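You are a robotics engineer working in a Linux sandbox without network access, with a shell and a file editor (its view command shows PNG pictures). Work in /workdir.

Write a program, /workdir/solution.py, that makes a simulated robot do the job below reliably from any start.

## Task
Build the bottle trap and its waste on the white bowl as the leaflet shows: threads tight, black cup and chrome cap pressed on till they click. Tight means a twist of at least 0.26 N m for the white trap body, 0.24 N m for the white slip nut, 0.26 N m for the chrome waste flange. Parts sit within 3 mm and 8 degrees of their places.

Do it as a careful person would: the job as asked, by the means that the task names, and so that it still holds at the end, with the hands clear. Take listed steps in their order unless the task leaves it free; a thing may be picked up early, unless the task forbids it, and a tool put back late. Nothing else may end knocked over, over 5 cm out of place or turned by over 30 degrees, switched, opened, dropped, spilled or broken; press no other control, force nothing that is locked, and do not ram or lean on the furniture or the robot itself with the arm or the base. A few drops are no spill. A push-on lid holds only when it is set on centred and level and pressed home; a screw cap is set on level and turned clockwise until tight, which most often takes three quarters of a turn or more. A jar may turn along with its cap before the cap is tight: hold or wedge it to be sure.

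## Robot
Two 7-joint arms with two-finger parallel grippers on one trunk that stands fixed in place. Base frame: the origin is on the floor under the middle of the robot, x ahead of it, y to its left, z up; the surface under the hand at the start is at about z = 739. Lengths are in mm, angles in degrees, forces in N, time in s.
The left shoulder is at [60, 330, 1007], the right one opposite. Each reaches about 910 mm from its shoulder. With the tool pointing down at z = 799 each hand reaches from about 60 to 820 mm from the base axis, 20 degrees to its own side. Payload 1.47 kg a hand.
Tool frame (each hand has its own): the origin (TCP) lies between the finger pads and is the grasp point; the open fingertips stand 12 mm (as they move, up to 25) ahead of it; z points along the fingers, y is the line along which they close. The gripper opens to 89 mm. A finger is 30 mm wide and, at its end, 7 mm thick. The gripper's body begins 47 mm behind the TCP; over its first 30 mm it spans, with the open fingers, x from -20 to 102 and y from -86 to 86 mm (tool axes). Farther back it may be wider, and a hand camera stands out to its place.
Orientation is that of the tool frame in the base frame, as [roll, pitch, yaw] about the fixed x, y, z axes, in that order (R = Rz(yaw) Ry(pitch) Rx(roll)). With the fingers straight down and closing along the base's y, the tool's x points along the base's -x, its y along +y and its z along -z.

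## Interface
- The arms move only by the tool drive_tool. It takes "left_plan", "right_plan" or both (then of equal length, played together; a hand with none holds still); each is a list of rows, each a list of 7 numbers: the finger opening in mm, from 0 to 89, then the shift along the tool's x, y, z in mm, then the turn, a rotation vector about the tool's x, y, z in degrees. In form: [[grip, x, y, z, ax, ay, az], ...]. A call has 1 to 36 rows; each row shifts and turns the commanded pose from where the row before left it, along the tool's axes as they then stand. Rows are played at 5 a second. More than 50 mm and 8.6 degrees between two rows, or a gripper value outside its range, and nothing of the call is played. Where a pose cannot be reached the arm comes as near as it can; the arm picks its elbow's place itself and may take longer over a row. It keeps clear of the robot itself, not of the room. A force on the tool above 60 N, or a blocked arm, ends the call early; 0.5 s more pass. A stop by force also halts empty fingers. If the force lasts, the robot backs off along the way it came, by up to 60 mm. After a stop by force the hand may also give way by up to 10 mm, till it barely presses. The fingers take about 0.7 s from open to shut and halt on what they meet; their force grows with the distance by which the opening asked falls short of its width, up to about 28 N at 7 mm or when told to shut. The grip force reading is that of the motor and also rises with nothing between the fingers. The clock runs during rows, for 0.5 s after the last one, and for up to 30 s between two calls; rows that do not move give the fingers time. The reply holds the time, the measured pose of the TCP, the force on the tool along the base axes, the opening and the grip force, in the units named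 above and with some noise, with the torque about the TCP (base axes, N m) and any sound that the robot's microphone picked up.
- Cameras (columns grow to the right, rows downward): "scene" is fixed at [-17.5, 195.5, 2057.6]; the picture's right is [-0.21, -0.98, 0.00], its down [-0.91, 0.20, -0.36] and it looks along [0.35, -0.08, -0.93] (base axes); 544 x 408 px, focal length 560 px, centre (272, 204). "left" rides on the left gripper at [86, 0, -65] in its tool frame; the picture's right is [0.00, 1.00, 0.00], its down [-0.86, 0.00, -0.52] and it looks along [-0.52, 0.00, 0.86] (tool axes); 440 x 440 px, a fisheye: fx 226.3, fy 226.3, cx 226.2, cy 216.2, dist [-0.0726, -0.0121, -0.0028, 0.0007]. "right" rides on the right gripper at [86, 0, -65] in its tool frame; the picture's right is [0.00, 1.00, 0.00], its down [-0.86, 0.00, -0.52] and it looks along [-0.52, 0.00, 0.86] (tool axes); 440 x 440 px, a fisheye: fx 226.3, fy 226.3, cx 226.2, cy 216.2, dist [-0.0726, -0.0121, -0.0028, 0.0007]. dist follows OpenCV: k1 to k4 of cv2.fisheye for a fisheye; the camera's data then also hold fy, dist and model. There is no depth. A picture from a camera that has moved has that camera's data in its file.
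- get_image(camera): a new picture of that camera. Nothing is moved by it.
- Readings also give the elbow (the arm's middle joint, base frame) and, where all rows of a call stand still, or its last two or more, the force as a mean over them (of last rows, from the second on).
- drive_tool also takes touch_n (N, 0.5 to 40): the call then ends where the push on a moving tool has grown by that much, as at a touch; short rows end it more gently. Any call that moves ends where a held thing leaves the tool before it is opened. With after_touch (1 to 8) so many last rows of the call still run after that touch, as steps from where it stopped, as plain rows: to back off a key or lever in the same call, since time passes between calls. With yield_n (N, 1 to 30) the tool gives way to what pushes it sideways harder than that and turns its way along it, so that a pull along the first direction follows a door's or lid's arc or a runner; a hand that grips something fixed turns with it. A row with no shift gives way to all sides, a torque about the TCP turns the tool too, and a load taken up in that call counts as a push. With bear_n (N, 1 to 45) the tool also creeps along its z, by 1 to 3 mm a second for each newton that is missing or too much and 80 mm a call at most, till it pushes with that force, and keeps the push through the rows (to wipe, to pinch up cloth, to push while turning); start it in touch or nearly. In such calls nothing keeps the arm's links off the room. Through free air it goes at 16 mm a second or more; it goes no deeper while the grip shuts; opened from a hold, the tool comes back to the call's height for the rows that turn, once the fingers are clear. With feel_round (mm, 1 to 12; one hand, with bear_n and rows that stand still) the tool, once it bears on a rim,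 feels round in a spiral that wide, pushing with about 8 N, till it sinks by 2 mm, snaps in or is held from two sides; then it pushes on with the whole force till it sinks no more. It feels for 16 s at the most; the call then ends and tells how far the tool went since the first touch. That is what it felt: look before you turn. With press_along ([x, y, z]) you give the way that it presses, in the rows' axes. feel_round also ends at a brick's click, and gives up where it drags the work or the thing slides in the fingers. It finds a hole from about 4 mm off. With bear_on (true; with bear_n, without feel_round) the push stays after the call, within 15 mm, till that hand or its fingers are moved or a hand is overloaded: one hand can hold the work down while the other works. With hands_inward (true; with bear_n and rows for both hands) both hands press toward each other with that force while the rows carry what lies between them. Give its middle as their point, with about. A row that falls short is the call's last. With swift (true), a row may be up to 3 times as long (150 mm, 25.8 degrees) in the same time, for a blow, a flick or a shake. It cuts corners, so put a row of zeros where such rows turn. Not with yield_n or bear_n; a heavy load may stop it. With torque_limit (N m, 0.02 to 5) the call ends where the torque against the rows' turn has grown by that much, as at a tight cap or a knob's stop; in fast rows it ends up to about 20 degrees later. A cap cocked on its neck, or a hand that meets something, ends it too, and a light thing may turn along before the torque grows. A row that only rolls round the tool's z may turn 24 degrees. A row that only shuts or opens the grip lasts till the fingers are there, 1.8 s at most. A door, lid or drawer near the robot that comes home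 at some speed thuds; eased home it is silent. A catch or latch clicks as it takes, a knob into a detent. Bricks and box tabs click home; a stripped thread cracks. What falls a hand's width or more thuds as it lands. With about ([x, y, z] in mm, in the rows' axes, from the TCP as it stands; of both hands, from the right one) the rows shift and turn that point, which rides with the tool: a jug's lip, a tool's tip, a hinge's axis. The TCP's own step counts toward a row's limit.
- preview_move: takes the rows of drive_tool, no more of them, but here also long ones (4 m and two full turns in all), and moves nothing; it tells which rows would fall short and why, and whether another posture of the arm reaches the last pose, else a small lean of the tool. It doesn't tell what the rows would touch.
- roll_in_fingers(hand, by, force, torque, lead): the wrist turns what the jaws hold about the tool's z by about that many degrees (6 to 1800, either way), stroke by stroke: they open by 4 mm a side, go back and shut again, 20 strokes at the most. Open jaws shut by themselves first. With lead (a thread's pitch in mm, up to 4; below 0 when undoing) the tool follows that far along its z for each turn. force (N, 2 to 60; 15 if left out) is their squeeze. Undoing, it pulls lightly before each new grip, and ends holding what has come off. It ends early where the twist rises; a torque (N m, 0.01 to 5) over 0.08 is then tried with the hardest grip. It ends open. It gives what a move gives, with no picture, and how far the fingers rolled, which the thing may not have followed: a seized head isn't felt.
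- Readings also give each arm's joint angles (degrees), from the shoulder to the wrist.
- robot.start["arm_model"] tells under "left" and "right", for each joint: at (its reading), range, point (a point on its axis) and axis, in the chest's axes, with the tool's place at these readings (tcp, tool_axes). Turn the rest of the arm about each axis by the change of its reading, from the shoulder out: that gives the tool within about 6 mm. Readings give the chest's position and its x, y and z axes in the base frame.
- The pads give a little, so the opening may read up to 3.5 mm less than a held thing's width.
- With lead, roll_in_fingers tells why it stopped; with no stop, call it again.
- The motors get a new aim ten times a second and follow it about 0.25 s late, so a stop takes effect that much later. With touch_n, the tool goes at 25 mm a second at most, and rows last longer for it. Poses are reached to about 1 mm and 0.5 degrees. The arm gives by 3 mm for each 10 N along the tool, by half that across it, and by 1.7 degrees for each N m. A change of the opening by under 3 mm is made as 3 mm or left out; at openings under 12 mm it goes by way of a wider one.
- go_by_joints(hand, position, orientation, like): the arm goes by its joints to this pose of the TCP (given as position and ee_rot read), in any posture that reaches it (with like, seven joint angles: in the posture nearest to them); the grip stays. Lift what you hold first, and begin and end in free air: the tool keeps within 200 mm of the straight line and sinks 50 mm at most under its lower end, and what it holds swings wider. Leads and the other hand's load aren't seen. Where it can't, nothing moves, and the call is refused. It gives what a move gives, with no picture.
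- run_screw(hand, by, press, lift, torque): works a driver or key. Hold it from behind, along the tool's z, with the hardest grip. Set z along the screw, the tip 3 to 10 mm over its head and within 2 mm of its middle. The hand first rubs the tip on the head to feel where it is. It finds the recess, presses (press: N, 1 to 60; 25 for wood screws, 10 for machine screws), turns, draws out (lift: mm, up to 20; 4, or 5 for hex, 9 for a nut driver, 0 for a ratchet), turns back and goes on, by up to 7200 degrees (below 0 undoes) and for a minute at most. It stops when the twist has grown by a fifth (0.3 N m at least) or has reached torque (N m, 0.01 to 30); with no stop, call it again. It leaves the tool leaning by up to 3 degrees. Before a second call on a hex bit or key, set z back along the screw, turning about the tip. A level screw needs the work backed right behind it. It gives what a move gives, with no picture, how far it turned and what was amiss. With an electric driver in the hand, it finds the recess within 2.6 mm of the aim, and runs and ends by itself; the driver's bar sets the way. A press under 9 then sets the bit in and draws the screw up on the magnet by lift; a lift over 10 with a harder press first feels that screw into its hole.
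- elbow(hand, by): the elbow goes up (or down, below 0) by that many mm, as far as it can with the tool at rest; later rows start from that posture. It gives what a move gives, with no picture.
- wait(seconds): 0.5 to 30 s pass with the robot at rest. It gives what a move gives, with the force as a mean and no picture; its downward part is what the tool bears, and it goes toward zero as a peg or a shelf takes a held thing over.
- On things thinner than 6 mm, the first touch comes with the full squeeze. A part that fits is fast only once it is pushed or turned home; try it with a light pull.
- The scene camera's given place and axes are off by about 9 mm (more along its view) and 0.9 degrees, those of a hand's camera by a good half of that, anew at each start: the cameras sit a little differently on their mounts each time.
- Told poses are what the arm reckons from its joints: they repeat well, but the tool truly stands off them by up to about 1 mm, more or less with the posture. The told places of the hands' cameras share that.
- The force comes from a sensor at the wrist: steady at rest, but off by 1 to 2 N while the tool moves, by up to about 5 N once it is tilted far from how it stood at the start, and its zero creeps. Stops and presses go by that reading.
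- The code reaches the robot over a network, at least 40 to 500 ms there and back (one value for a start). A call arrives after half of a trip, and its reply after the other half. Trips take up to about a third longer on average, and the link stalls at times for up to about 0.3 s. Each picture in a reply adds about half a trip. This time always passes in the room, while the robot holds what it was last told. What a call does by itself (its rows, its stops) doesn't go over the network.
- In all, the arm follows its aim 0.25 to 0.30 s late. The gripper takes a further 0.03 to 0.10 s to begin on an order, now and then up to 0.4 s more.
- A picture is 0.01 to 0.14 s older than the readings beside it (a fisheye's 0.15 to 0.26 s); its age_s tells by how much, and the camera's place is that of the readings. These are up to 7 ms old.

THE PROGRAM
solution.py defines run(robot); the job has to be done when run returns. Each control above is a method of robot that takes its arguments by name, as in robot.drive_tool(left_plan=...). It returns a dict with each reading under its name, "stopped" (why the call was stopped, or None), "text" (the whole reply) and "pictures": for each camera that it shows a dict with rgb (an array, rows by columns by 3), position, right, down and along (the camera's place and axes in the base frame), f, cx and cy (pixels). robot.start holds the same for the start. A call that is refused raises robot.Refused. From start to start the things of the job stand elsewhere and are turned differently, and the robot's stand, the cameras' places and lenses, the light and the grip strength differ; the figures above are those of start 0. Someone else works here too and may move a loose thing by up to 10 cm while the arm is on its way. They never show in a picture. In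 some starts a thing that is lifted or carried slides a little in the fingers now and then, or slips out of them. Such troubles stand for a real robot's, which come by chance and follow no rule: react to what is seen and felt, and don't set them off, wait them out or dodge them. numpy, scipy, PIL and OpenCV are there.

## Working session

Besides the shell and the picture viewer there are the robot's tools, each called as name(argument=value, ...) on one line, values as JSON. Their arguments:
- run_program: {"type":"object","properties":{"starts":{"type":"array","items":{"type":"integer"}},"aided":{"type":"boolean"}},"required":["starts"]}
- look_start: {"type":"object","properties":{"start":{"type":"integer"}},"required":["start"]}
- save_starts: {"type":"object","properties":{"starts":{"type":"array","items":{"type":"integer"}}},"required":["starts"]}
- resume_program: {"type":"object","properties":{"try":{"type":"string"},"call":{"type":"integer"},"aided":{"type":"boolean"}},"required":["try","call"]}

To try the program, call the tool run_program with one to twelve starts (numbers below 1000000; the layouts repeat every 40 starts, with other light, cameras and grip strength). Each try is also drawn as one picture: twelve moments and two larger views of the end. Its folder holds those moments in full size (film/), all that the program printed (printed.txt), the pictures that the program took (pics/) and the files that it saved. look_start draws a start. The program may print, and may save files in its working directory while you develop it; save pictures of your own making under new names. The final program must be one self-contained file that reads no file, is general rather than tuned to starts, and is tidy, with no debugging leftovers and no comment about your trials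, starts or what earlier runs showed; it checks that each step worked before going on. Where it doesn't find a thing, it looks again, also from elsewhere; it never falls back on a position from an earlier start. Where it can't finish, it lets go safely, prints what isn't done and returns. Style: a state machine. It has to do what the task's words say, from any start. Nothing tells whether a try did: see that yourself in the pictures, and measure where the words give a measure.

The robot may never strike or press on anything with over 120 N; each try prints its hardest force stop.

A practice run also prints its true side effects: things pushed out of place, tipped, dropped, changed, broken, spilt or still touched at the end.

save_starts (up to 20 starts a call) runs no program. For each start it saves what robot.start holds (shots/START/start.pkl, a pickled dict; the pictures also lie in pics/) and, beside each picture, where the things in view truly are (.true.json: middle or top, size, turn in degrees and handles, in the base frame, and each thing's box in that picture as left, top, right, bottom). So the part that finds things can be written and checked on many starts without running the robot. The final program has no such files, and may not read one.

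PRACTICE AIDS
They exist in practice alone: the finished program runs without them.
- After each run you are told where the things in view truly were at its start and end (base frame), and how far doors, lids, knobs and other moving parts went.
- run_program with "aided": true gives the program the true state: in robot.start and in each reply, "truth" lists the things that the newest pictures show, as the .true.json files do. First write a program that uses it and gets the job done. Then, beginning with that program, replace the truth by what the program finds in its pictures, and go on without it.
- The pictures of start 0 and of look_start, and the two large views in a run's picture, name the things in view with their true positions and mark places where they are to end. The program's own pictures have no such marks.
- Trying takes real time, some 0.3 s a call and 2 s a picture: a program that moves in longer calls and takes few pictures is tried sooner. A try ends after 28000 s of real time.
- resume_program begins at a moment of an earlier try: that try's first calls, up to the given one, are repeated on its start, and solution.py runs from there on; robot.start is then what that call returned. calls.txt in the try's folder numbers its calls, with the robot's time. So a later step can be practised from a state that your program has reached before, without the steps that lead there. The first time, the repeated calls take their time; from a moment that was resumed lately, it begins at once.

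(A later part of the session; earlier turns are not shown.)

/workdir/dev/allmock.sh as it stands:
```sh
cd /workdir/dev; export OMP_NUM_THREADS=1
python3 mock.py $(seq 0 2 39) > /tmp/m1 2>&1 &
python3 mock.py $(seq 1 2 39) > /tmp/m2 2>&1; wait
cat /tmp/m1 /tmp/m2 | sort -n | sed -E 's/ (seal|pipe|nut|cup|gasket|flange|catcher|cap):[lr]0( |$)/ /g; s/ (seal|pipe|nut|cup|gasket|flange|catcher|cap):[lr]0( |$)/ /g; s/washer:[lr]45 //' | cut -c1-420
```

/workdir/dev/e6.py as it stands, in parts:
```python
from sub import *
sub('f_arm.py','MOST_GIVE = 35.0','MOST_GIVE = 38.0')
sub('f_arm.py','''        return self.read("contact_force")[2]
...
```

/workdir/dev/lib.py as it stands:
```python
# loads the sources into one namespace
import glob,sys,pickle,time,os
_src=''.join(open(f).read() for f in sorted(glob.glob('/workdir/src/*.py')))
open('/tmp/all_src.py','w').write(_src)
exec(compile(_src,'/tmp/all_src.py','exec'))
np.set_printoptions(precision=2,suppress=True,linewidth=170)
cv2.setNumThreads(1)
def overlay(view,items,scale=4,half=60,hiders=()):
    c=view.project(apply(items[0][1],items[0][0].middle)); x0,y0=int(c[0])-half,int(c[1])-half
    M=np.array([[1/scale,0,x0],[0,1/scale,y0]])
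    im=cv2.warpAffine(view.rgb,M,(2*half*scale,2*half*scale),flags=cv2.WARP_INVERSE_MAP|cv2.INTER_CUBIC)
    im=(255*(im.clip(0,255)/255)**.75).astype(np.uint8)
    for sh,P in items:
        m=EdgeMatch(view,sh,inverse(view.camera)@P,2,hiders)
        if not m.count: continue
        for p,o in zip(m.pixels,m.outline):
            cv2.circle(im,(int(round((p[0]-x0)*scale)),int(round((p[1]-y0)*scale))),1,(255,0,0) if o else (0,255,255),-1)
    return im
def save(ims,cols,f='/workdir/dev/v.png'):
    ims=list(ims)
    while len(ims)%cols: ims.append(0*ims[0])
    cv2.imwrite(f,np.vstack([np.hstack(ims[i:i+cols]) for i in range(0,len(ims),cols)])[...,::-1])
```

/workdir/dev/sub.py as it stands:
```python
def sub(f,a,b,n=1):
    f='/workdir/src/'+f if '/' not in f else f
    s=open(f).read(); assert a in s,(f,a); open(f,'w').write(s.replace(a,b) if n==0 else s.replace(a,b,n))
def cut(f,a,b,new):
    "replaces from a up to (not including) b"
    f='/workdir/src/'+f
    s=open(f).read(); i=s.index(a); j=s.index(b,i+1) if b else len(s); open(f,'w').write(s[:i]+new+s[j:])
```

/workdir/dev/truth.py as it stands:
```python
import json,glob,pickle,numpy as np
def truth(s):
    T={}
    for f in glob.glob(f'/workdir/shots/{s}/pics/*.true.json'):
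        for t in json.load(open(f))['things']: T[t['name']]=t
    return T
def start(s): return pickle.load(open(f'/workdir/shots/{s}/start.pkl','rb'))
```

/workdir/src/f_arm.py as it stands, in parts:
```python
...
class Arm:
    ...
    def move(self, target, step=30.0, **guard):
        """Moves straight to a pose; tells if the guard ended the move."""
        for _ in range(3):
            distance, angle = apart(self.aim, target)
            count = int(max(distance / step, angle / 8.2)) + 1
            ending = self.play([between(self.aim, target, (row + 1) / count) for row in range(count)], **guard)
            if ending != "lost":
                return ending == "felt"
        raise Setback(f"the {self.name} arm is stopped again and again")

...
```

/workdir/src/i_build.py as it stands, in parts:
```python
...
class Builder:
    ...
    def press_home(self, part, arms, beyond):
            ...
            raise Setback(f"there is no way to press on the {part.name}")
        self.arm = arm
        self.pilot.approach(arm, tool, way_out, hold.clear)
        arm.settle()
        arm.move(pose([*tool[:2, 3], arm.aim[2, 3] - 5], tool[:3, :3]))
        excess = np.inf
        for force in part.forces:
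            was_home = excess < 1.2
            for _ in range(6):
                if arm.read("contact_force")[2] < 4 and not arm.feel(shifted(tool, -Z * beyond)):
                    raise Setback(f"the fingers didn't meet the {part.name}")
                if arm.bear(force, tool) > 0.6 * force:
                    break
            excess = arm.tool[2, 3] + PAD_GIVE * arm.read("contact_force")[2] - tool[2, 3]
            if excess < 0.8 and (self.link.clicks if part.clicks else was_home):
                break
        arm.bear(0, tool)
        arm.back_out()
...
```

```bash
cd /workdir; L=runs/028_start9/log.txt; grep -E "^==" $L | awk '{printf "%s(%s) ", $2,$4}'; echo; awk '/== grasp body/,/== screw body/' $L | grep -E "back_out<grasp|lower|see_load" | cut -c1-160 | sed -n '1,2p;8,12p'; awk '/change_hold/,/== check/' $L | grep -v "turn<nip\|twist\|go<" | cut -c1-125 | head -14;  awk '/change_hold/,/== check/' $L | grep twist | awk '{printf "%s ", $2}'; echo; awk '/== set_on washer/,/== check/' $L | grep -E "lower|bear|press_home<" | cut -c1-100
```

```text
calibrate(262) inspect(262) grasp(269) set_on(278) screw(285) check(350) aim_outlet(357) check(363) choose(370) locate(370) grasp(376) set_on(385) press(396) check(409) choose(415) locate(415) grasp(422) set_on(432) press(443) check(453) choose(459) 
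    . 276 426s l back_out<grasp 4 [452.  -87.1 945.3] F [ 0.7 -0.3 -0.1] Tz -0.02 g 42.0  j3=1
   fit see_load body 0.83 moved [-0.3  0.3  0. ] true [457.0, -75.0, 897.0] z99 yaw69 t0 err [-0.1  0.5  0.3] t0.8 yaw70 bowl yaw-18 t0 body yaw69
    . 283 434s l lower<set_on 5 [450.6 -88.3 897.7] F [ 0.8 -0.2  0.7] Tz -0.02 g 41.6  j3=2 stopped in row 5 (left hand): TOUCH
    . 329 553s r set_grip<change_hold 1 [450.9 -88.3 888.7] F [ 0.3  0.1 -0.3] Tz 0.00 g 65.9  j3=7
    . 330 555s r reach_in<descend 5 [450.8 -88.9 864.4] F [ 0.2  0.1 -0.5] Tz 0.00 g 65.9  j3=7
    . 331 556s r set_grip<bear 1 [450.9 -88.8 864.5] F [ 0.4  0.1 -0.3] Tz 0.01 g 51.1  j3=7
    . 332 558s l set_grip<go 1 [ 360.2  439.8 1087. ] F [ 0.7 -0.1  0.4] Tz -0.03 g 42.8  j3=-0
    . 335 564s l reach_in<screw_body 9 [450.2 -41.5 793.5] F [0.9 0.2 0.8] Tz -0.11 g 42.8  j3=6
    . 336 566s l screw_body<screw 5 [449.8 -47.8 792.8] F [0.5 1.  0.4] Tz -0.07 g 43.5  j3=7 stopped in row 5 (left hand): T
    . 337 568s r bear<screw_body 5 [451.2 -89.3 864.3] F [ 0.4 -1.7 24. ] Tz 0.07 g 51.1  j3=7
    . 338 570s l screw_body<screw 6 [449.9 -48.7 793.5] F [ 1.4 19.7  0.2] Tz -0.12 g 44.5  j3=7
    . 343 576s l screw_body<screw 5 [450.3 -40.5 794.1] F [0.8 0.3 0.7] Tz -0.10 g 43.5  j3=6 stopped in row 5 (left hand): t
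    . 344 577s l screw_body<screw 1 [450.3 -40.6 794.2] F [0.7 0.5 0.5] Tz -0.11 g 43.5  j3=6 stopped in row 1 (left hand): t
    . 345 578s l screw_body<screw 1 [450.4 -40.5 793.2] F [0.9 0.3 0.7] Tz -0.11 g 43.5  j3=7
    . 346 579s l back_out<go 4 [448.8 -13.3 827.7] F [0.8 0.2 0.5] Tz -0.11 g 43.5  j3=5
    . 349 584s r bear<release 1 [451.2 -88.7 865. ] F [ 0.1  0.  -0.5] Tz 0.00 g 51.7  j3=6
    . 350 585s r set_grip<release 1 [450.7 -88.6 865.1] F [ 0.4  0.  -0.4] Tz -0.01 g 65.9  j3=6
0.00 0.40 0.08 0.39 0.53 
    . 439 714s r lower<set_on 5 [449.5 -92.8 974.9] F [-0.3  0.2 -1.7] Tz -0.03 g 20.3  j3=-1 stoppe
    . 440 715s r bear<set_on 3 [447.8 -92.7 971.2] F [0.4 0.  4.3] Tz -0.03 g 20.3  j3=-1
    . 441 716s r bear<set_on 2 [449.  -92.9 972.1] F [-0.1  0.1 -0.5] Tz -0.02 g 19.9  j3=-1
    . 447 724s r press_home<press 1 [ 451.3  -87.  1000.3] F [ 0.3 -0.1 -0.4] Tz 0.00 g 35.9  j3=4
    . 448 731s r press_home<press 32 [451.4 -87.  913.9] F [ 0.4 -0.3  0.4] Tz 0.01 g 35.9  j3=5 sto
    . 449 732s r bear<press_home 3 [450.6 -87.6 913.4] F [1.5 0.7 9.2] Tz 0.00 g 36.5  j3=5
    . 450 734s r bear<press_home 2 [449.8 -87.  913.1] F [ 0.2  0.1 18.3] Tz -0.02 g 36.9  j3=5
    . 451 735s r bear<press_home 4 [450.3 -88.1 913.9] F [ 0.6 -0.1  1.8] Tz 0.02 g 35.5  j3=5
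```

```bash
cd /workdir/dev && export OMP_NUM_THREADS=1; PYTHONPATH=. python3 - <<'EOF'
from sub import *
sub('f_arm.py','''        for _ in range(3):
            distance, angle''','''        for _ in range(6):
            distance, angle''')
EOF
(sh allmock.sh > /tmp/mock.txt 2>&1 &); cd ..; for n in 1 22 36; do L=runs/024_start$n/log.txt; echo "-- $n"; for p in nut flange; do awk "/== screw $p/,/== aim/" $L | grep "^   twist" | awk '{printf "%s@%s ", $2,$4}' | cut -c1-330; echo; done; grep -E "pressed" $L | awk '{printf "%s %s c%s; ", $2,$3,$5}'; echo; grep -E "find_on_stack" $L | tail -7 | awk '{print}' | sed -E 's/.*find_on_stack ([a-z]+) ([0-9.]+).*\] (z[-0-9]+) yaw[-0-9]+ (t[0-9]+) err.*/\1 \2 \3 \4;/' | tr '\n' ' '; echo; grep -c heard $L; grep heard $L | cut -c1-60,100-150; done
```

```text
-- 1
-0.01@0 -0.00@288 -0.00@576 -0.01@864 0.23@1113 0.31@1115 0.37@1116 0.44@1118 

-0.01@0 -0.01@288 0.00@576 -0.00@864 0.24@1122 0.33@1124 0.36@1125 0.47@1127 0.49@1128 

bowl -2.1 c0; bowl 0.5 c0; seal -0.1 c0; pipe 0.3 c0; washer -1.0 c0; cup 0.3 c1; gasket 0.2 c0; catcher -1.2 c0; cap -1.0 c1; 
washer 0.54 z124 t1; nut 0.82 z117 t0; cup 0.88 z174 t0; gasket 0.72 z216 t0; flange 0.87 z201 t0; catcher 0.68 z204 t0; cap 0.83 z238 t0; 
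3
    . 529 1010s l bear<press_home 4 [533.3  86.5 991.3] F [ eard: snap
    . 717 1355s l go<approach 3 [ 386.3 -199.8  903.9] F [1. thud stopped in row 3 (left hand): the held thing 
    . 804 1495s l bear<press_home 2 [ 536.5   86.7 1027.6] F heard: snap
-- 22
0.05@0 0.00@288 -0.00@576 -0.01@864 0.26@1114 0.31@1116 0.39@1117 0.43@1119 

0.03@0 0.00@288 -0.01@576 0.01@864 0.40@1122 0.57@1123 

bowl -0.3 c0; bowl 1.3 c0; seal -0.2 c0; pipe 0.0 c0; washer -0.6 c0; cup -0.8 c1; gasket 0.5 c0; catcher -0.9 c0; cap -1.1 c1; 
washer 0.51 z124 t0; nut 0.80 z117 t0; cup 0.83 z174 t0; gasket 0.89 z216 t0; flange 0.82 z201 t0; catcher 0.45 z204 t0; cap 0.81 z238 t0; 
2
    . 549 905s r bear<set_on 2 [497.4 -77.8 990. ] F [-0.1  nap
    . 757 1214s r bear<press_home 2 [ 492.5  -77.5 1039. ] Feard: snap
-- 36
0.02@0 -0.01@288 0.00@576 0.01@864 0.26@1116 0.30@1118 0.39@1119 0.42@1121 

0.01@0 -0.01@288 0.01@576 0.01@864 0.35@1122 0.46@1123 0.55@1125 

bowl -0.4 c0; bowl 1.0 c0; seal -1.2 c0; pipe -0.6 c0; washer -0.4 c0; cup -0.7 c1; gasket 0.7 c0; catcher -1.0 c0; cap -1.2 c1; 
washer 0.51 z124 t0; nut 0.83 z117 t0; cup 0.84 z174 t0; gasket 0.79 z216 t0; flange 0.85 z201 t0; catcher 0.71 z204 t0; cap 0.82 z238 t0; 
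2
    . 528 1072s r bear<set_on 3 [578.1  -1.9 979.2] F [ 0.9 snap
    . 742 1473s r bear<press_home 2 [ 576.6   -1.6 1030.7] Feard: snap
```

```bash
sleep 560; cat /tmp/m1 /tmp/m2 | wc -l
```

```text
25
```

```bash
while pgrep -f mock.py >/dev/null; do sleep 5; done; sed -E 's/cpu [0-9]+ t [0-9]+ calls [0-9]+ pics [0-9]+ //' /tmp/mock.txt | cut -c1-260
```

```text
0 FAIL body:l75 W38/2.1/d61 nut:l10 !aim_outlet(nut): there is no progress with the white slip nut
1 FAIL body:l-85 W38/1.8/d60 nut:r10 !aim_outlet(nut): there is no progress with the white slip nut
2 FAIL body:l60 W38/1.7/d65 pipe:l10 nut:l10 !aim_outlet(nut): there is no progress with the white slip nut
3 FAIL body:l100 W38/2.4/d32 pipe:l20 nut:l10 !aim_outlet(nut): there is no progress with the white slip nut
4 FAIL body:l60 W38/2.0/d50 !aim_outlet(nut): there is no progress with the white slip nut
5 FAIL body:l75 W38/1.8/d56 !aim_outlet(nut): there is no progress with the white slip nut
6 FAIL body:l75 W38/4.0/d21 pipe:r20 nut:r20 !aim_outlet(nut): there is no progress with the white slip nut
7 FAIL body:l86 W38/2.9/d34 !aim_outlet(nut): there is no progress with the white slip nut
8 FAIL pipe:l0* body:l-74 W38/5.8/d32 !aim_outlet(nut): there is no progress with the white slip nut
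9 FAIL pipe:r0* body:r-74 W38/2.2/d41 nut:r-9 !aim_outlet(nut): there is no progress with the white slip nut
10 FAIL body:l75 W38/2.0/d58 !aim_outlet(nut): there is no progress with the white slip nut
11 FAIL body:l100 W38/1.8/d60 pipe:r10 nut:r10 !aim_outlet(nut): there is no progress with the white slip nut
12 FAIL pipe:r0* body:l60 W38/2.0/d50 nut:r-9 !aim_outlet(nut): there is no progress with the white slip nut
13 FAIL seal:r45 body:l-85 W38/2.3/d40 !aim_outlet(nut): there is no progress with the white slip nut
14 FAIL body:r-74 W38/5.3/d50 pipe:r10 nut:l10 !aim_outlet(nut): there is no progress with the white slip nut
15 FAIL body:r100 W38/2.1/d60 !aim_outlet(nut): there is no progress with the white slip nut
16 OK body:l60 W38/1.8/d60 nut:l-19 catcher:l10 
17 FAIL seal:r45 pipe:r0* body:l75 W38/2.1/d47 nut:r20 !aim_outlet(nut): there is no progress with the white slip nut
18 FAIL pipe:r0* body:l-74 W38/3.7/d25 !aim_outlet(nut): there is no progress with the white slip nut
19 FAIL pipe:l0* body:l-85 W38/7.0/d27 !aim_outlet(nut): there is no progress with the white slip nut
20 FAIL pipe:r0* body:l75 - nut:l10 !aim_outlet(nut): there is no progress with the white slip nut
21 FAIL body:l75 - W38/3.0/d-32 nut:l-9 !aim_outlet(nut): there is no progress with the white slip nut
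22 FAIL body:l75 W38/3.0/d31 nut:l-19 !aim_outlet(nut): there is no progress with the white slip nut
23 FAIL pipe:r0* body:r-85 W38/4.1/d33 !aim_outlet(nut): there is no progress with the white slip nut
24 FAIL pipe:r0* body:l110* body:l100 W38/1.7/d62 pipe:r20 nut:l20 !aim_outlet(nut): there is no progress with the white slip nut
25 FAIL pipe:r0* body:l60 W38/6.8/d23 !aim_outlet(nut): there is no progress with the white slip nut
26 FAIL body:l60 - W38/2.9/d-30 pipe:r10 !aim_outlet(nut): there is no progress with the white slip nut
27 FAIL body:l86 - !aim_outlet(nut): there is no progress with the white slip nut
28 FAIL body:r-59 - W38/3.2/d-24 pipe:l20 nut:r10 !aim_outlet(nut): there is no progress with the white slip nut
29 FAIL body:l75 W38/2.3/d52 pipe:l-19 nut:l-9 !aim_outlet(nut): there is no progress with the white slip nut
30 FAIL body:r-74 W38/3.5/d30 !aim_outlet(nut): there is no progress with the white slip nut
31 FAIL seal:l45 pipe:r10* body:l75 W38/1.8/d63 pipe:r20 nut:r10 !aim_outlet(nut): there is no progress with the white slip nut
32 FAIL body:l-85 W38/2.5/d39 nut:r-44 !aim_outlet(nut): there is no progress with the white slip nut
33 FAIL body:l86 W38/2.1/d45 pipe:r-9 !aim_outlet(nut): there is no progress with the white slip nut
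34 FAIL pipe:r0* body:l75 W38/1.8/d56 !aim_outlet(nut): there is no progress with the white slip nut
35 OK body:l-44 - W38/6.5/d-24 pipe:l20 nut:l10 cup:r30 gasket:r45 flange:l20 catcher:l30 cap:r30
36 FAIL body:l75 W38/1.9/d55 pipe:r10 nut:r20 !aim_outlet(nut): there is no progress with the white slip nut
37 FAIL pipe:r0* body:l75 W38/1.9/d53 !aim_outlet(nut): there is no progress with the white slip nut
38 FAIL body:l75 W38/3.0/d54 !aim_outlet(nut): there is no progress with the white slip nut
39 FAIL pipe:l0* body:l75 W38/1.8/d59 !aim_outlet(nut): there is no progress with the white slip nut
```

```bash
cd /workdir && wc -l src/*.py && cat src/i_build.py
```

```text
   132 src/a_geom.py
    76 src/b_cam.py
   100 src/c_shape.py
   107 src/d_fit.py
   139 src/e_kit.py
   236 src/e_search.py
   270 src/f_arm.py
   280 src/g_plan.py
   116 src/h_wrench.py
   584 src/i_build.py
  2040 total
# ------------------------------------------------------- the state machine

HOVER = 16.0
MOST_SETBACKS = 8
MOST_ATTEMPTS = 14
PECKS = [radius * turn(Z * 360 * number / count)[:, 0]
         for radius, count in ((0, 2), (0.9, 5), (1.8, 9), (2.8, 12)) for number in range(count)]


class State(Enum):
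    CALIBRATE = auto()
    SURVEY = auto()
    CHOOSE = auto()
    LOCATE = auto()
    GRASP = auto()
    SET_DOWN = auto()
    SET_ON = auto()
    PRESS = auto()
    SCREW = auto()
    AIM_OUTLET = auto()
    CHECK = auto()
    INSPECT = auto()
    RECOVER = auto()
    FINISH = auto()


class Destination(NamedTuple):
    state: State         # that takes a part there
    places: list         # the part's poses to choose from
    way_out: np.ndarray  # the shift by which the hand leaves


class Builder:
    """Each state has a method of its name, which returns the next state or raises a Setback."""

    def __init__(self, robot):
        self.link, self.bench = Link(robot), Bench()
        self.pilot = Pilot(self.link, self.bench)
        self.bowl, _, self.body, _, _, self.nut, self.cup, *_ = self.bench.kit
        self.arm, self.part, self.views, self.destination = self.pilot.arms[0], self.bench.loose[0], [], None
        self.setbacks, self.attempts, self.surveys, self.is_on_stack = 0, 0, 0, False

    def run(self):
        state = State.CALIBRATE
        while state is not None:
            try:
                state = getattr(self, state.name.lower())()
            except Setback as setback:
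                print(f"{state.name}: {setback}")
                self.setbacks += 1
                self.pilot.variety = 0.5 * self.setbacks
                state = State.RECOVER if self.setbacks < MOST_SETBACKS else State.FINISH

    # Getting to know the work place

    def calibrate(self):
        """Finds the bowl, calibrates both arms on it, then finds the board and the leaflet."""
        self.bowl.pose, self.bench.level = None, TABLE + BOARD_THICKNESS
        for arm in self.pilot.arms:
            arm.calibration = Calibration()
            arm.swing_to(arm.home, arm.kinematics.solve(arm.home))
        views = [view for arm in self.pilot.arms for view in self.calibrate_arm(arm)]
        self.bench.board = pose(self.bowl.pose[:3, 3], find_board(views, self.bench.level)[:3, :3]) @ pose(-BOWL_ON_BOARD)
        self.bench.leaflet = find_leaflet(views, self.bench.board)
        self.bench.peg = apply(self.bench.board, PEG)
        return State.SURVEY

    def calibrate_arm(self, arm):
        """Looks at the bowl from all sides and touches its rim; returns two views of the whole table."""
        known, overviews, views, feet = self.bowl.pose, [], [], []
        for sideways in (300, 100, -100):
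            place = [510 + 25 * (self.setbacks % 3), (sideways - 50 * (self.setbacks % 2)) * arm.side, TABLE + 310]
            tool = pose(place, turn(Z * 180) @ DOWN @ turn(Y * 31))
            arm.swing_to(tool, arm.kinematics.solve(tool))
            arm.set_grip(0)
            overviews.append(arm.look())
        arm.calibration.white = np.percentile(overviews[-1].rgb, 85, axis=(0, 1))
        foot = apply(find_board(overviews, self.bench.level), BOWL_ON_BOARD) if known is None else known[:3, 3]
        for distance in (130, 80, 80, 80, 80):
            self.bowl.pose, self.bench.level = pose(foot), foot[2]
            views.append(self.pilot.look_at(arm, foot + Z * self.bowl.shape.height, distance, views[-2:]))
            arm.calibration.mount = np.eye(4)
            feet.append(find_bowl(self.bowl, views[-1], foot))
            if feet[-1] is None:
                raise Setback("the bowl isn't to be seen")
            foot = guess_mount(views, feet)
        _, foot = fit_mount(self.bowl, views + overviews, foot, 9)
        self.bowl.pose, self.bench.level = pose(foot), foot[2]
        error = Z * self.press_home(self.bowl, [arm], 22)
        arm.calibration.mount = shifted(arm.calibration.mount, error @ views[0].told[:3, :3])
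        score, foot = fit_mount(self.bowl, views + overviews, foot + error, 0)
        if score < 0.72 - 0.05 * self.setbacks or (known is not None and norm(foot - known[:3, 3]) > 8):
            raise Setback(f"the {arm.name} camera's views of the bowl don't agree")
        self.bowl.pose = pose(foot) if known is None else known
        self.bench.level = self.bowl.pose[2, 3]
        arm.calibration.offset = self.bowl.pose[:3, 3] - foot
        arm.settle()
        self.pilot.park(arm)
        return overviews[:2]

    def survey(self):
        """Looks over the board for all loose parts; when that is repeated, also farther round it."""
        length, width = BOARD_HALF
        places = [(0.2, -0.5), (0.2, 0.5), (0.62, 0.5), (0.62, -0.5), (1.05, -0.5), (1.05, 0.5)]
        if self.surveys:
            places += [(1.5, 0.7), (1.5, -0.7), (0.9, -1.2), (0.3, -1.2), (0.9, 1.3), (1.4, 1.6), (1.9, 0)]
        views = []
        for arm in (self.arm, self.arm.mate):
            eyes = [(-arm.side * x * length, y * width, 240 + 20 * (self.surveys % 3)) for x, y in places]
            views += self.pilot.look_down(arm, apply(self.bench.board, eyes))
        reach = np.array([width + 110, length + 150]) + 250 * bool(self.surveys)
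        taken = self.bench.sites([self.bowl])
        for part, where in find_parts(self.bench.loose, views, self.bench.board[:3, 3], reach, taken).items():
            part.pose = where
        self.surveys += 1
        missing = [part for part in self.bench.loose if part.pose is None]
        self.is_on_stack = self.part in missing
        if missing and (self.surveys == 1 or self.is_on_stack):
            raise Setback(f"the {missing[0].name} isn't to be seen")
        return State.CHOOSE

    def choose(self):
        """Takes the leaflet's next part, or first one that stands where the body's outlet will sweep."""
        if not self.bench.loose:
            return State.FINISH
        self.part, self.is_on_stack = self.bench.loose[0], False
        if self.part.pose is None:
            return State.SURVEY
        if self.part is self.body:
            self.part = next(filter(self.is_in_the_way, self.bench.loose[1:]), self.body)
        return State.LOCATE

    def is_in_the_way(self, part):
        if part.pose is None:
            return False
        skin = part.skin - self.bowl.pose[:3, 3]
        return np.any((skin[:, 2] > 52) & (norm(skin[:, :2]) < 68))

    # Fetching a part

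    def look_round(self, point, distance):
        views = [self.pilot.look_at(self.arm, point, distance)]
        return views + [self.pilot.look_at(self.arm, point, distance, views)]

    def locate(self):
        """Looks at the part from close by; if it has gone, searches round there."""
        part, level = self.part, self.bench.level
        plan = self.plan_grasp()
        self.arm = plan[1] if plan else self.pilot.nearer(part.middle)
        self.views = self.look_round(part.middle, 65 + part.shape.extent)
        score, where = refine(part, self.views, part.pose, level)
        if score > CERTAIN and self.is_at(part, where, self.views[-1]):
            part.pose = where
            return State.GRASP
        taken = self.bench.sites(other for other in self.bench.kit if other is not part)
        for views in (self.views, self.views[-1:]):
            found = find_parts([part], views, np.array([*part.middle[:2], level]), (130, 130), taken)
            if found and self.is_at(part, found[part], self.views[-1]):
                moved = apart(found[part], part.pose)[0] > 25 or len(views) == 1
                part.pose = found[part]
                if moved:
                    raise Setback(f"the {part.name} has moved")
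                return State.GRASP
        part.pose = None
        raise Setback(f"the {part.name} has gone")

    @staticmethod
    def is_at(part, where, view):
        score, seen = rated_fit(part, [view], where, (1.5, 1.5, 0, 0, 0, 0), 3)
        return score > POSSIBLE and apart(seen, where)[0] < 3

    def destinations(self):
        """Where the part may go next, the best first."""
        part = self.part
        if part is self.bench.loose[0]:
            yield Destination(State.SET_ON, [self.bench.on_stack(part.rest, yaw) for yaw in AZIMUTHS],
                              Z * max(part.entry + HOVER - part.rest, 35))
        yield from self.resting_places(part.pose)

    def resting_places(self, origin):
        """Free places on the board for the part to stand at and, if it is lying, to lie at."""
        part = self.part
        spots = self.bench.free_spots(part, origin[:3, 3])
        lying = next(tilt for tilt in (*part.tilts, 90) if tilt > 40)
        for tilts in [[0], [lying, -lying]][:1 + (tilt_of(origin) > 40)]:
            attitudes = [part.shape.resting(tilt) for tilt in tilts]
            yield Destination(State.SET_DOWN, [pose(spot, turn(Z * yaw)) @ attitude for spot in spots
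                                               for yaw in AZIMUTHS[::2] for attitude in attitudes], Z * STAND_OFF)

    def way_up(self):
        if self.is_on_stack:
            return Z * max(STAND_OFF, self.bench.level + self.part.entry + HOVER - self.part.pose[2, 3])
        return STAND_OFF * (self.part.pose[:3, 2] if tilt_of(self.part.pose) < 30 else Z)

    def plan_grasp(self):
        """A grasp that suits both where the part lies and where it goes: that destination, the arm and its load."""
        part, work = self.part, [self.part, *self.bench.stack]
        for destination in self.destinations():
            state, places, way_out = destination
            least, plan = np.inf, None
            ways = [(hold, lean) for hold in part.holds for lean in hold.leans]
            for (rank, (hold, lean)), arm in itertools.product(enumerate(ways), self.pilot.arms):
                penalty = 0.3 * rank * part.pose[2, 2] ** 2 + 0.4 * (arm is not self.arm)
                tools = [tool for tool in (part.pose @ hold.tool(azimuth, lean) for azimuth in AZIMUTHS)
                         if penalty < least and tool[2, 2] < -0.3 and abs(tool[2, 1]) < 0.45]
                gaps = hold.clear, hold.width
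                cost, tool = self.pilot.best(Room(self.bench, arm, gaps, work if self.is_on_stack else [part]),
                                             tools, self.way_up())
                if penalty + cost < least:
                    room = Room(self.bench, arm, gaps, work if state is State.SET_ON else (), [part])
                    in_tool = inverse(tool) @ part.pose
                    grasp = hold.tool(90, lean) if part.shape.is_round else inverse(in_tool)
                    cost += penalty + self.pilot.best(room, places @ grasp, way_out)[0]
                    if cost < least:
                        least, plan = cost, (destination, arm, Load(part, hold, part.pose, grasp, in_tool))
            if plan:
                return plan
        return None

    def grasp(self):
        """Makes sure that the part is still there, takes it and lifts it."""
        self.count_attempt()
        plan = self.plan_grasp()
        if plan is None:
            self.part.pose = None
            raise Setback(f"there is no way to take the {self.part.name}")
        self.destination, arm, load = plan
        self.arm, part, hold, way_up = arm, self.part, load.hold, self.way_up()
        self.pilot.approach(arm, part.pose @ inverse(load.in_tool), way_up, max(hold.clear, 40))
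        view = arm.look()
        if not self.is_on_stack:
            if not self.is_at(part, part.pose, view):
                raise Setback(f"the {part.name} has moved")
            where = refine(part, [*self.views, view], part.pose, self.bench.level)[1]
            part.pose = pose(where[:3, 3], swing(part.pose[:3, 2], where[:3, 2]) @ part.pose[:3, :3])
        arm.set_grip(hold.clear)
        arm.reach_in(part.pose @ inverse(load.in_tool))
        arm.set_grip(hold.grip)
        load.in_tool = inverse(arm.tool) @ part.pose
        load.in_tool[1, 3] -= apply(load.in_tool, Z * hold.height)[1]
        if not arm.has(hold):
            arm.set_grip(hold.clear)
            raise Setback(f"the fingers have missed the {part.name}")
        arm.load, part.pose, self.is_on_stack, self.link.clicks = load, None, False, 0
        arm.back_out()
        self.see_load(arm.look())
        return self.destination.state

    def see_load(self, view):
        """Measures how the part sits in the fingers."""
        arm, part, load = self.arm, self.part, self.arm.load
        if not arm.has(load.hold):
            arm.load = None
            raise Setback(f"the {part.name} has slipped out")
        guess, closing = arm.tool @ load.in_tool, arm.tool[:3, 1]
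        across = unit(np.cross(closing, Z))
        axes = np.column_stack([across, closing, np.cross(across, closing)])
        score, where = rated_fit(part, [view], guess, (1, 0.3, 0.4, 0.3, 1.5, 0.3), 4, axes=axes)
        for reach in (7, 14):
            slid_score, slid = rated_fit(part, [view], guess, (6, 0.5, 6, 1, 10, 1), reach, axes=axes)
            if slid_score > score + 0.08:
                score, where = slid_score, slid
        if score < LIKELY - 0.03 * self.setbacks:
            load.slack = part.shape.extent
            raise Setback(f"the {part.name} isn't seen in the fingers")
        load.in_tool = inverse(arm.tool) @ where

    def carry(self, destinations, lift):
        """Takes the load to above the first destination that it can reach; returns the tool's pose down there."""
        arm, load = self.arm, self.arm.load
        for state, places, way_out in destinations:
            room = Room(self.bench, arm, (load.hold.clear, load.hold.width), self.bench.stack * (state is State.SET_ON))
            cost, tool = self.pilot.best(room, places @ load.grasp, way_out)
            if cost < np.inf:
                self.pilot.approach(arm, tool, Z * lift)
                arm.retreat = tool[:3, 3] + way_out, Z
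                return tool
        raise Setback(f"there is no way to put down the {self.part.name}")

    def let_go(self):
        arm, load = self.arm, self.arm.load
        self.part.pose, arm.load = arm.tool @ load.in_tool, None
        arm.set_grip(load.hold.clear)
        arm.back_out()

    def set_down(self):
        """Puts the part on a free spot of the board, or else back, to take it anew from there."""
        arm, load = self.arm, self.arm.load
        back = Destination(State.SET_DOWN, [load.origin], Z * STAND_OFF)
        destinations = [*self.resting_places(load.origin)][::-1 if load.slack else 1] + [back]
        place = self.carry(destinations, STAND_OFF + load.slack) @ inverse(load.grasp)
        held = arm.aim @ load.in_tool
        tool = pose(place[:3, 3], swing(held[:3, 2], place[:3, 2]) @ held[:3, :3]) @ inverse(load.in_tool)
        arm.move(shifted(tool, Z * (22 + load.slack)), 14)
        for _ in range(2):
            if not arm.feel(shifted(tool, -Z * 4)) or arm.tool[2, 3] < tool[2, 3] + 4 + load.slack:
                self.let_go()
                return State.CHOOSE
        load.slack += self.part.shape.extent / 2
        raise Setback(f"something is under the {self.part.name}")

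    # Building it in

    def set_on(self):
        """Lines the part up with the stack by sight, lowers it by touch and lets go."""
        arm, part, load, support = self.arm, self.part, self.arm.load, self.bench.highest
        self.carry([self.destination], part.entry + HOVER - part.rest)
        for _ in range(3):
            view = arm.look()
            self.see_load(view)
            held = arm.tool @ load.in_tool
            seen, score = fit_pose(support.shape, [view], support.pose, (0.7, 0.7, 0.3, 0, 0, 0), 4,
                                   [(part.shape, held), *self.hiders(support)])
            if score > POSSIBLE:
                support.pose[:2, 3] = seen[:2, 3]
            lined_up = pose(self.bench.on_stack(part.entry + HOVER)[:3, 3], upright(held))
            if max(apart(held, lined_up)) < 2.5:
                break
            arm.move(lined_up @ inverse(load.in_tool), 10)
        arm.move(shifted(lined_up, Z * (4 - HOVER)) @ inverse(load.in_tool), 6)
        self.lower()
        if part.press and part.home < part.rest:
            tool = arm.aim
            arm.bear(14, tool)
            arm.bear(0, tool)
        self.is_on_stack, part.turned = True, 0.0
        self.let_go()
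        return State.PRESS if part.press else State.SCREW

    def lower(self):
        """Lowers the load to its rest; where it catches, pecks round that place."""
        arm, part = self.arm, self.part
        centre, lowest, misses = arm.aim, np.inf, 0
        floor = self.bench.level + arm.aim[2, 3] - (arm.aim @ arm.load.in_tool)[2, 3]
        while misses < len(PECKS):
            x, y, _ = centre[:3, 3] + PECKS[misses]
            if misses > 1:
                arm.play([shifted(arm.aim, Z * 2), pose([x, y, arm.aim[2, 3] + 2], centre[:3, :3])])
            arm.feel(pose([x, y, floor + part.rest - 3], centre[:3, :3]), force=7 if misses else 4)
            height = arm.tool[2, 3] - floor
            if height < part.rest + (1.3 if misses < 6 else 3.0):
                return
            if height < lowest - 2.5:
                centre, lowest, misses = pose([x, y, 0], centre[:3, :3]), height, 0
            misses += 1
        raise Setback(f"the {part.name} doesn't go on")

    def hiders(self, part):
        return [(other.shape, other.pose) for other in self.bench.stack if other is not part]

    def press(self):
        """Presses the part home with the fingertips."""
        part = self.part
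        height = self.press_home(part, self.pilot.arms, 8)
        if not -2 < height - part.home < (1.0 if part.clicks and not self.link.clicks else 2.0):
            raise Setback(f"the {part.name} stands {height - part.home:.1f} mm off its place")
        return State.CHECK

    def press_home(self, part, arms, beyond):
        """Presses on a part, harder and harder till it is home; returns its height above the board."""
        hold, way_out = part.press, self.bench.way_over(part, part.press)
        tools = [self.bench.on_stack(part.home) @ hold.tool(azimuth, lean) for lean in hold.leans for azimuth in AZIMUTHS]
        plans = []
        for arm, rank in itertools.product(arms, range(len(hold.leans))):
            penalty = rank + (arm is not self.arm)
            if penalty < min(plans, key=first, default=[np.inf])[0]:
                room = Room(self.bench, arm, [hold.clear], self.bench.stack, [part])
                cost, tool = self.pilot.best(room, tools[rank * len(AZIMUTHS):][:len(AZIMUTHS)], way_out)
                plans.append((cost + penalty, arm, tool))
        cost, arm, tool = min(plans, key=first)
        if cost == np.inf:
            raise Setback(f"there is no way to press on the {part.name}")
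        self.arm = arm
        self.pilot.approach(arm, tool, way_out, hold.clear)
        arm.settle()
        arm.move(pose([*tool[:2, 3], arm.aim[2, 3] - 5], tool[:3, :3]))
        excess = np.inf
        for force in part.forces:
            was_home = excess < 1.2
            for _ in range(6):
                if arm.read("contact_force")[2] < 4 and not arm.feel(shifted(tool, -Z * beyond)):
                    raise Setback(f"the fingers didn't meet the {part.name}")
                if arm.bear(force, tool) > 0.6 * force:
                    break
            excess = arm.tool[2, 3] + PAD_GIVE * arm.read("contact_force")[2] - tool[2, 3]
            if excess < 0.8 and (self.link.clicks if part.clicks else was_home):
                break
        arm.bear(0, tool)
        arm.back_out()
        return part.home + excess

    def screw(self):
        """Screws the part tight."""
        wrench = Wrench(self.pilot, self.part)
        self.arm = wrench.arm
        try:
            is_tight = self.screw_body(wrench) if self.part is self.body else self.screw_held(wrench)
        finally:
            wrench.release()
        if not is_tight:
            raise Setback(f"the {self.part.name} doesn't get tight")
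        return State.CHECK

    def screw_body(self, wrench):
        """The bowl is pressed to the board, and at last wedged. The barrel, by the outlet, takes the final twist."""
        helper = wrench.arm.mate
        wedge = self.plan_wedge(wrench, helper)
        azimuth = wrench.middle + 12 + (0 if wedge is None else wrap(heading(-wedge[:3, 2]) - wrench.middle))
        wrench.descend()
        if not self.body.turned:
            wrench.turn(self.outlet_past(azimuth + 245 + THREAD_TURN) - 360, 26)
        wrench.run_on(22, 50)
        wrench.turn(max(self.outlet_past(azimuth + 188) - 10, 0))
        wrench.go_round(azimuth + wrap(self.outlet_past(azimuth + 198)))
        wrench.change_hold(BODY_BARREL)
        if wedge is None or self.setbacks % 3 == 2:
            return wrench.nip(52, 40)
        wrench.bear(0)
        outward = unit(-wedge[:3, 2] * [1, 1, 0])
        self.pilot.approach(helper, wedge, -STAND_OFF * wedge[:3, 2], WEDGE_GAP, alone=False)
        helper.reach_in(shifted(wedge, 7 * outward))
        try:
            if not helper.feel(shifted(wedge, -8 * outward)):
                raise Setback("the hand that wedges hasn't met the bowl")
            wrench.bear(28)
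            helper.move(helper.loaded(helper.tool, 26, outward), 3)
            is_tight = wrench.nip(28, 32)
        finally:
            helper.move(shifted(wedge, 7 * outward), 5)
        self.pilot.park(helper)
        return is_tight

    def plan_wedge(self, wrench, helper):
        """The pose at which the other hand jams the bowl in its holder, if possible well off the turning arm."""
        posture = wrench.arm.kinematics.solve(wrench.seat @ BODY_BARREL.tool(wrench.middle, wrench.lean))
        room = Room(self.bench, helper, [WEDGE_GAP], gone=[self.body, *self.bench.stack],
                    obstacles=wrench.arm.kinematics.hull(wrench.arm.joints if posture is None else posture))
        for angles in (np.arange(72, 145, 8), np.arange(32, 72, 8)):
            sides = wrench.middle + wrench.arm.side * angles
            wedges = [self.bench.on_stack(0) @ wedge_pose(side, lean) for side in sides for lean in (42, 38)
                      if wrench.low + 23 < side < wrench.high - 11]
            if (wedge := self.pilot.best(room, wedges, back=STAND_OFF)[1]) is not None:
                return wedge
        return None

    def screw_held(self, wrench):
        """The other hand holds against: the body's outlet for the nut, the cup for the flange."""
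        helper = wrench.arm.mate
        if self.part is self.nut:
            hold, tools = OUTLET_HOLD, self.outlet_grasps(self.body.pose)
        else:
            hold, tools = CUP_HOLD, [self.cup.pose @ CUP_HOLD.tool(yaw, *CUP_HOLD.leans) for yaw in AZIMUTHS]
        room = Room(self.bench, helper, (hold.clear, hold.width), [self.part, *self.bench.stack])
        tool = self.pilot.choose("hold against", room, self.off_the_turning_arm(tools), back=STAND_OFF)
        self.pilot.approach(helper, tool, -STAND_OFF * tool[:3, 2], hold.clear, alone=False)
        try:
            helper.reach_in(tool)
            helper.set_grip(0)
            if not helper.has(hold):
                raise Setback("the hand that holds against has no grip")
            wrench.descend()
            wrench.run_on(6, 90)
            is_tight = wrench.nip(4, 90)
            wrench.release()
        finally:
            helper.set_grip(hold.clear)
        self.pilot.park(helper)
        return is_tight

    def off_the_turning_arm(self, tools):
        """Those poses at which the hand that holds against comes from its own side of the stack."""
        arm = self.pilot.nearer(self.bowl.middle)
        ahead = heading(arm.outward(self.bowl.middle))
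        return [tool for tool in tools if 85 < arm.side * (heading(tool[:3, 2]) - ahead) % 360 < 200]

    def outlet_grasps(self, body_pose):
        return self.off_the_turning_arm(body_pose @ OUTLET.frame @ OUTLET_HOLD.tool(180, lean)
                                        for lean in OUTLET_HOLD.leans)

    def outlet_past(self, direction):
        """How far the outlet has to turn clockwise to point in a direction."""
        return (heading(self.body.pose[:3, 0]) - direction) % 360

    def turn_due(self):
        """How far the outlet has to turn: to the hand that holds against the nut, and after that along the board."""
        if self.part is not self.body:
            angle = self.outlet_past(heading(self.bench.board[:3, 0]))
            return angle if abs(wrap(angle)) > 4 else 0
        helper = self.pilot.nearer(self.bowl.middle).mate
        room = Room(self.bench, helper, [OUTLET_HOLD.clear], gone=self.bench.kit[:self.bench.kit.index(self.cup)])
        tools = [tool for yaw in AZIMUTHS for tool in self.outlet_grasps(self.bench.on_stack(self.body.home, yaw))]
        least, tool = self.pilot.best(room, tools, back=STAND_OFF)
        if self.pilot.best(room, self.outlet_grasps(self.body.pose), back=STAND_OFF)[0] <= least + 1.5:
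            return 0
        return self.outlet_past(heading(-tool[:3, 2]))

    def aim_outlet(self):
        """Turns the whole stack, always clockwise so that no thread comes loose."""
        self.count_attempt()
        angle, wrench = self.turn_due(), Wrench(self.pilot, self.part)
        try:
            wrench.descend()
            wrench.turn(angle)
        finally:
            wrench.release()
        return State.CHECK

    # Checking, and coping

    def find_on_stack(self, heights):
        """Looks for the part on the stack's axis, near some heights; returns how sure that is, and its pose."""
        part = self.part
        top = max(part.home + part.shape.height, self.bench.highest.home + self.bench.highest.shape.height)
        self.views = self.look_round(self.bench.on_stack(top)[:3, 3], 55)
        if part.twist and not self.see_outlet():
            return 0.0, part.pose
        yaw = heading(self.body.pose[:3, 0]) if part.twist else 0
        return max((rated_fit(part, self.views, self.bench.on_stack(height, yaw), (1.5, 1.5, 3, 2, 2, 0),
                              hiders=self.hiders(part)) for height in heights), key=first)

    def see_outlet(self):
        """Tells if the body's outlet is seen on the stack, and notes its direction."""
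        hiders = [*self.hiders(self.body), (Shape(self.body.shape.lathes[0]), self.bench.on_stack(self.body.home))]
        score, yaw = find_outlet(self.views, self.bench.on_stack(self.body.home), hiders)
        if score > LIKELY:
            self.body.pose = self.bench.on_stack(self.body.home, yaw)
        return score > LIKELY

    def check(self):
        """Sees that the part sits at its place, and notes where exactly that is."""
        part = self.part
        score, where = self.find_on_stack([part.home])
        if score < POSSIBLE or abs(where[2, 3] - self.bench.level - part.home) > 3 or tilt_of(where) > 8:
            raise Setback(f"the {part.name} isn't seen at its place")
        part.pose = pose([*apply(where, 2 * part.shape.middle)[:2], self.bench.level + part.home], upright(where))
        if part.twist and self.turn_due():
            return State.AIM_OUTLET
        self.bench.stack.append(part)
        self.setbacks, self.attempts, self.surveys, self.pilot.variety, self.is_on_stack = 0, 0, 0, 0.0, False
        return State.CHOOSE

    def count_attempt(self):
        """Keeps the states from going round in a circle."""
        self.attempts += 1
        if self.attempts > MOST_ATTEMPTS:
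            raise Setback(f"there is no progress with the {self.part.name}")

    def inspect(self):
        """Finds out what has become of a part that was left on the stack."""
        part = self.part
        score, where = self.find_on_stack(np.arange(part.home, part.entry + 6, 6))
        if score < POSSIBLE + 0.05 * self.setbacks:
            part.pose = None
            return State.CHOOSE
        part.pose = where
        is_seated = where[2, 3] - self.bench.level < part.rest + 3 and tilt_of(where) < 8
        if part.press:
            return State.PRESS if is_seated else State.GRASP
        return State.SCREW if part.turned or (is_seated and self.setbacks % 2 == 0) else State.GRASP

    def recover(self):
        """Draws the hands back and picks the state to go on with."""
        for arm in self.pilot.arms:
            arm.back_out()
        if self.bench.board is None:
            return State.CALIBRATE
        if self.arm.load:
            return State.SET_DOWN
        return State.INSPECT if self.is_on_stack else State.CHOOSE

    def finish(self):
        """Puts down what is still held, takes the hands away and tells how far the job got."""
        steps = [self.set_down] * bool(self.arm.load) + [partial(self.pilot.park, arm) for arm in self.pilot.arms]
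        for step in steps:
            try:
                step()
            except Setback as setback:
                print(f"FINISH: {setback}")
        missing = ", ".join(part.name for part in self.bench.loose)
        print(f"Not done, not built in: {missing}." if missing else "The bottle trap is built.")


def run(robot):
    Builder(robot).run()
```

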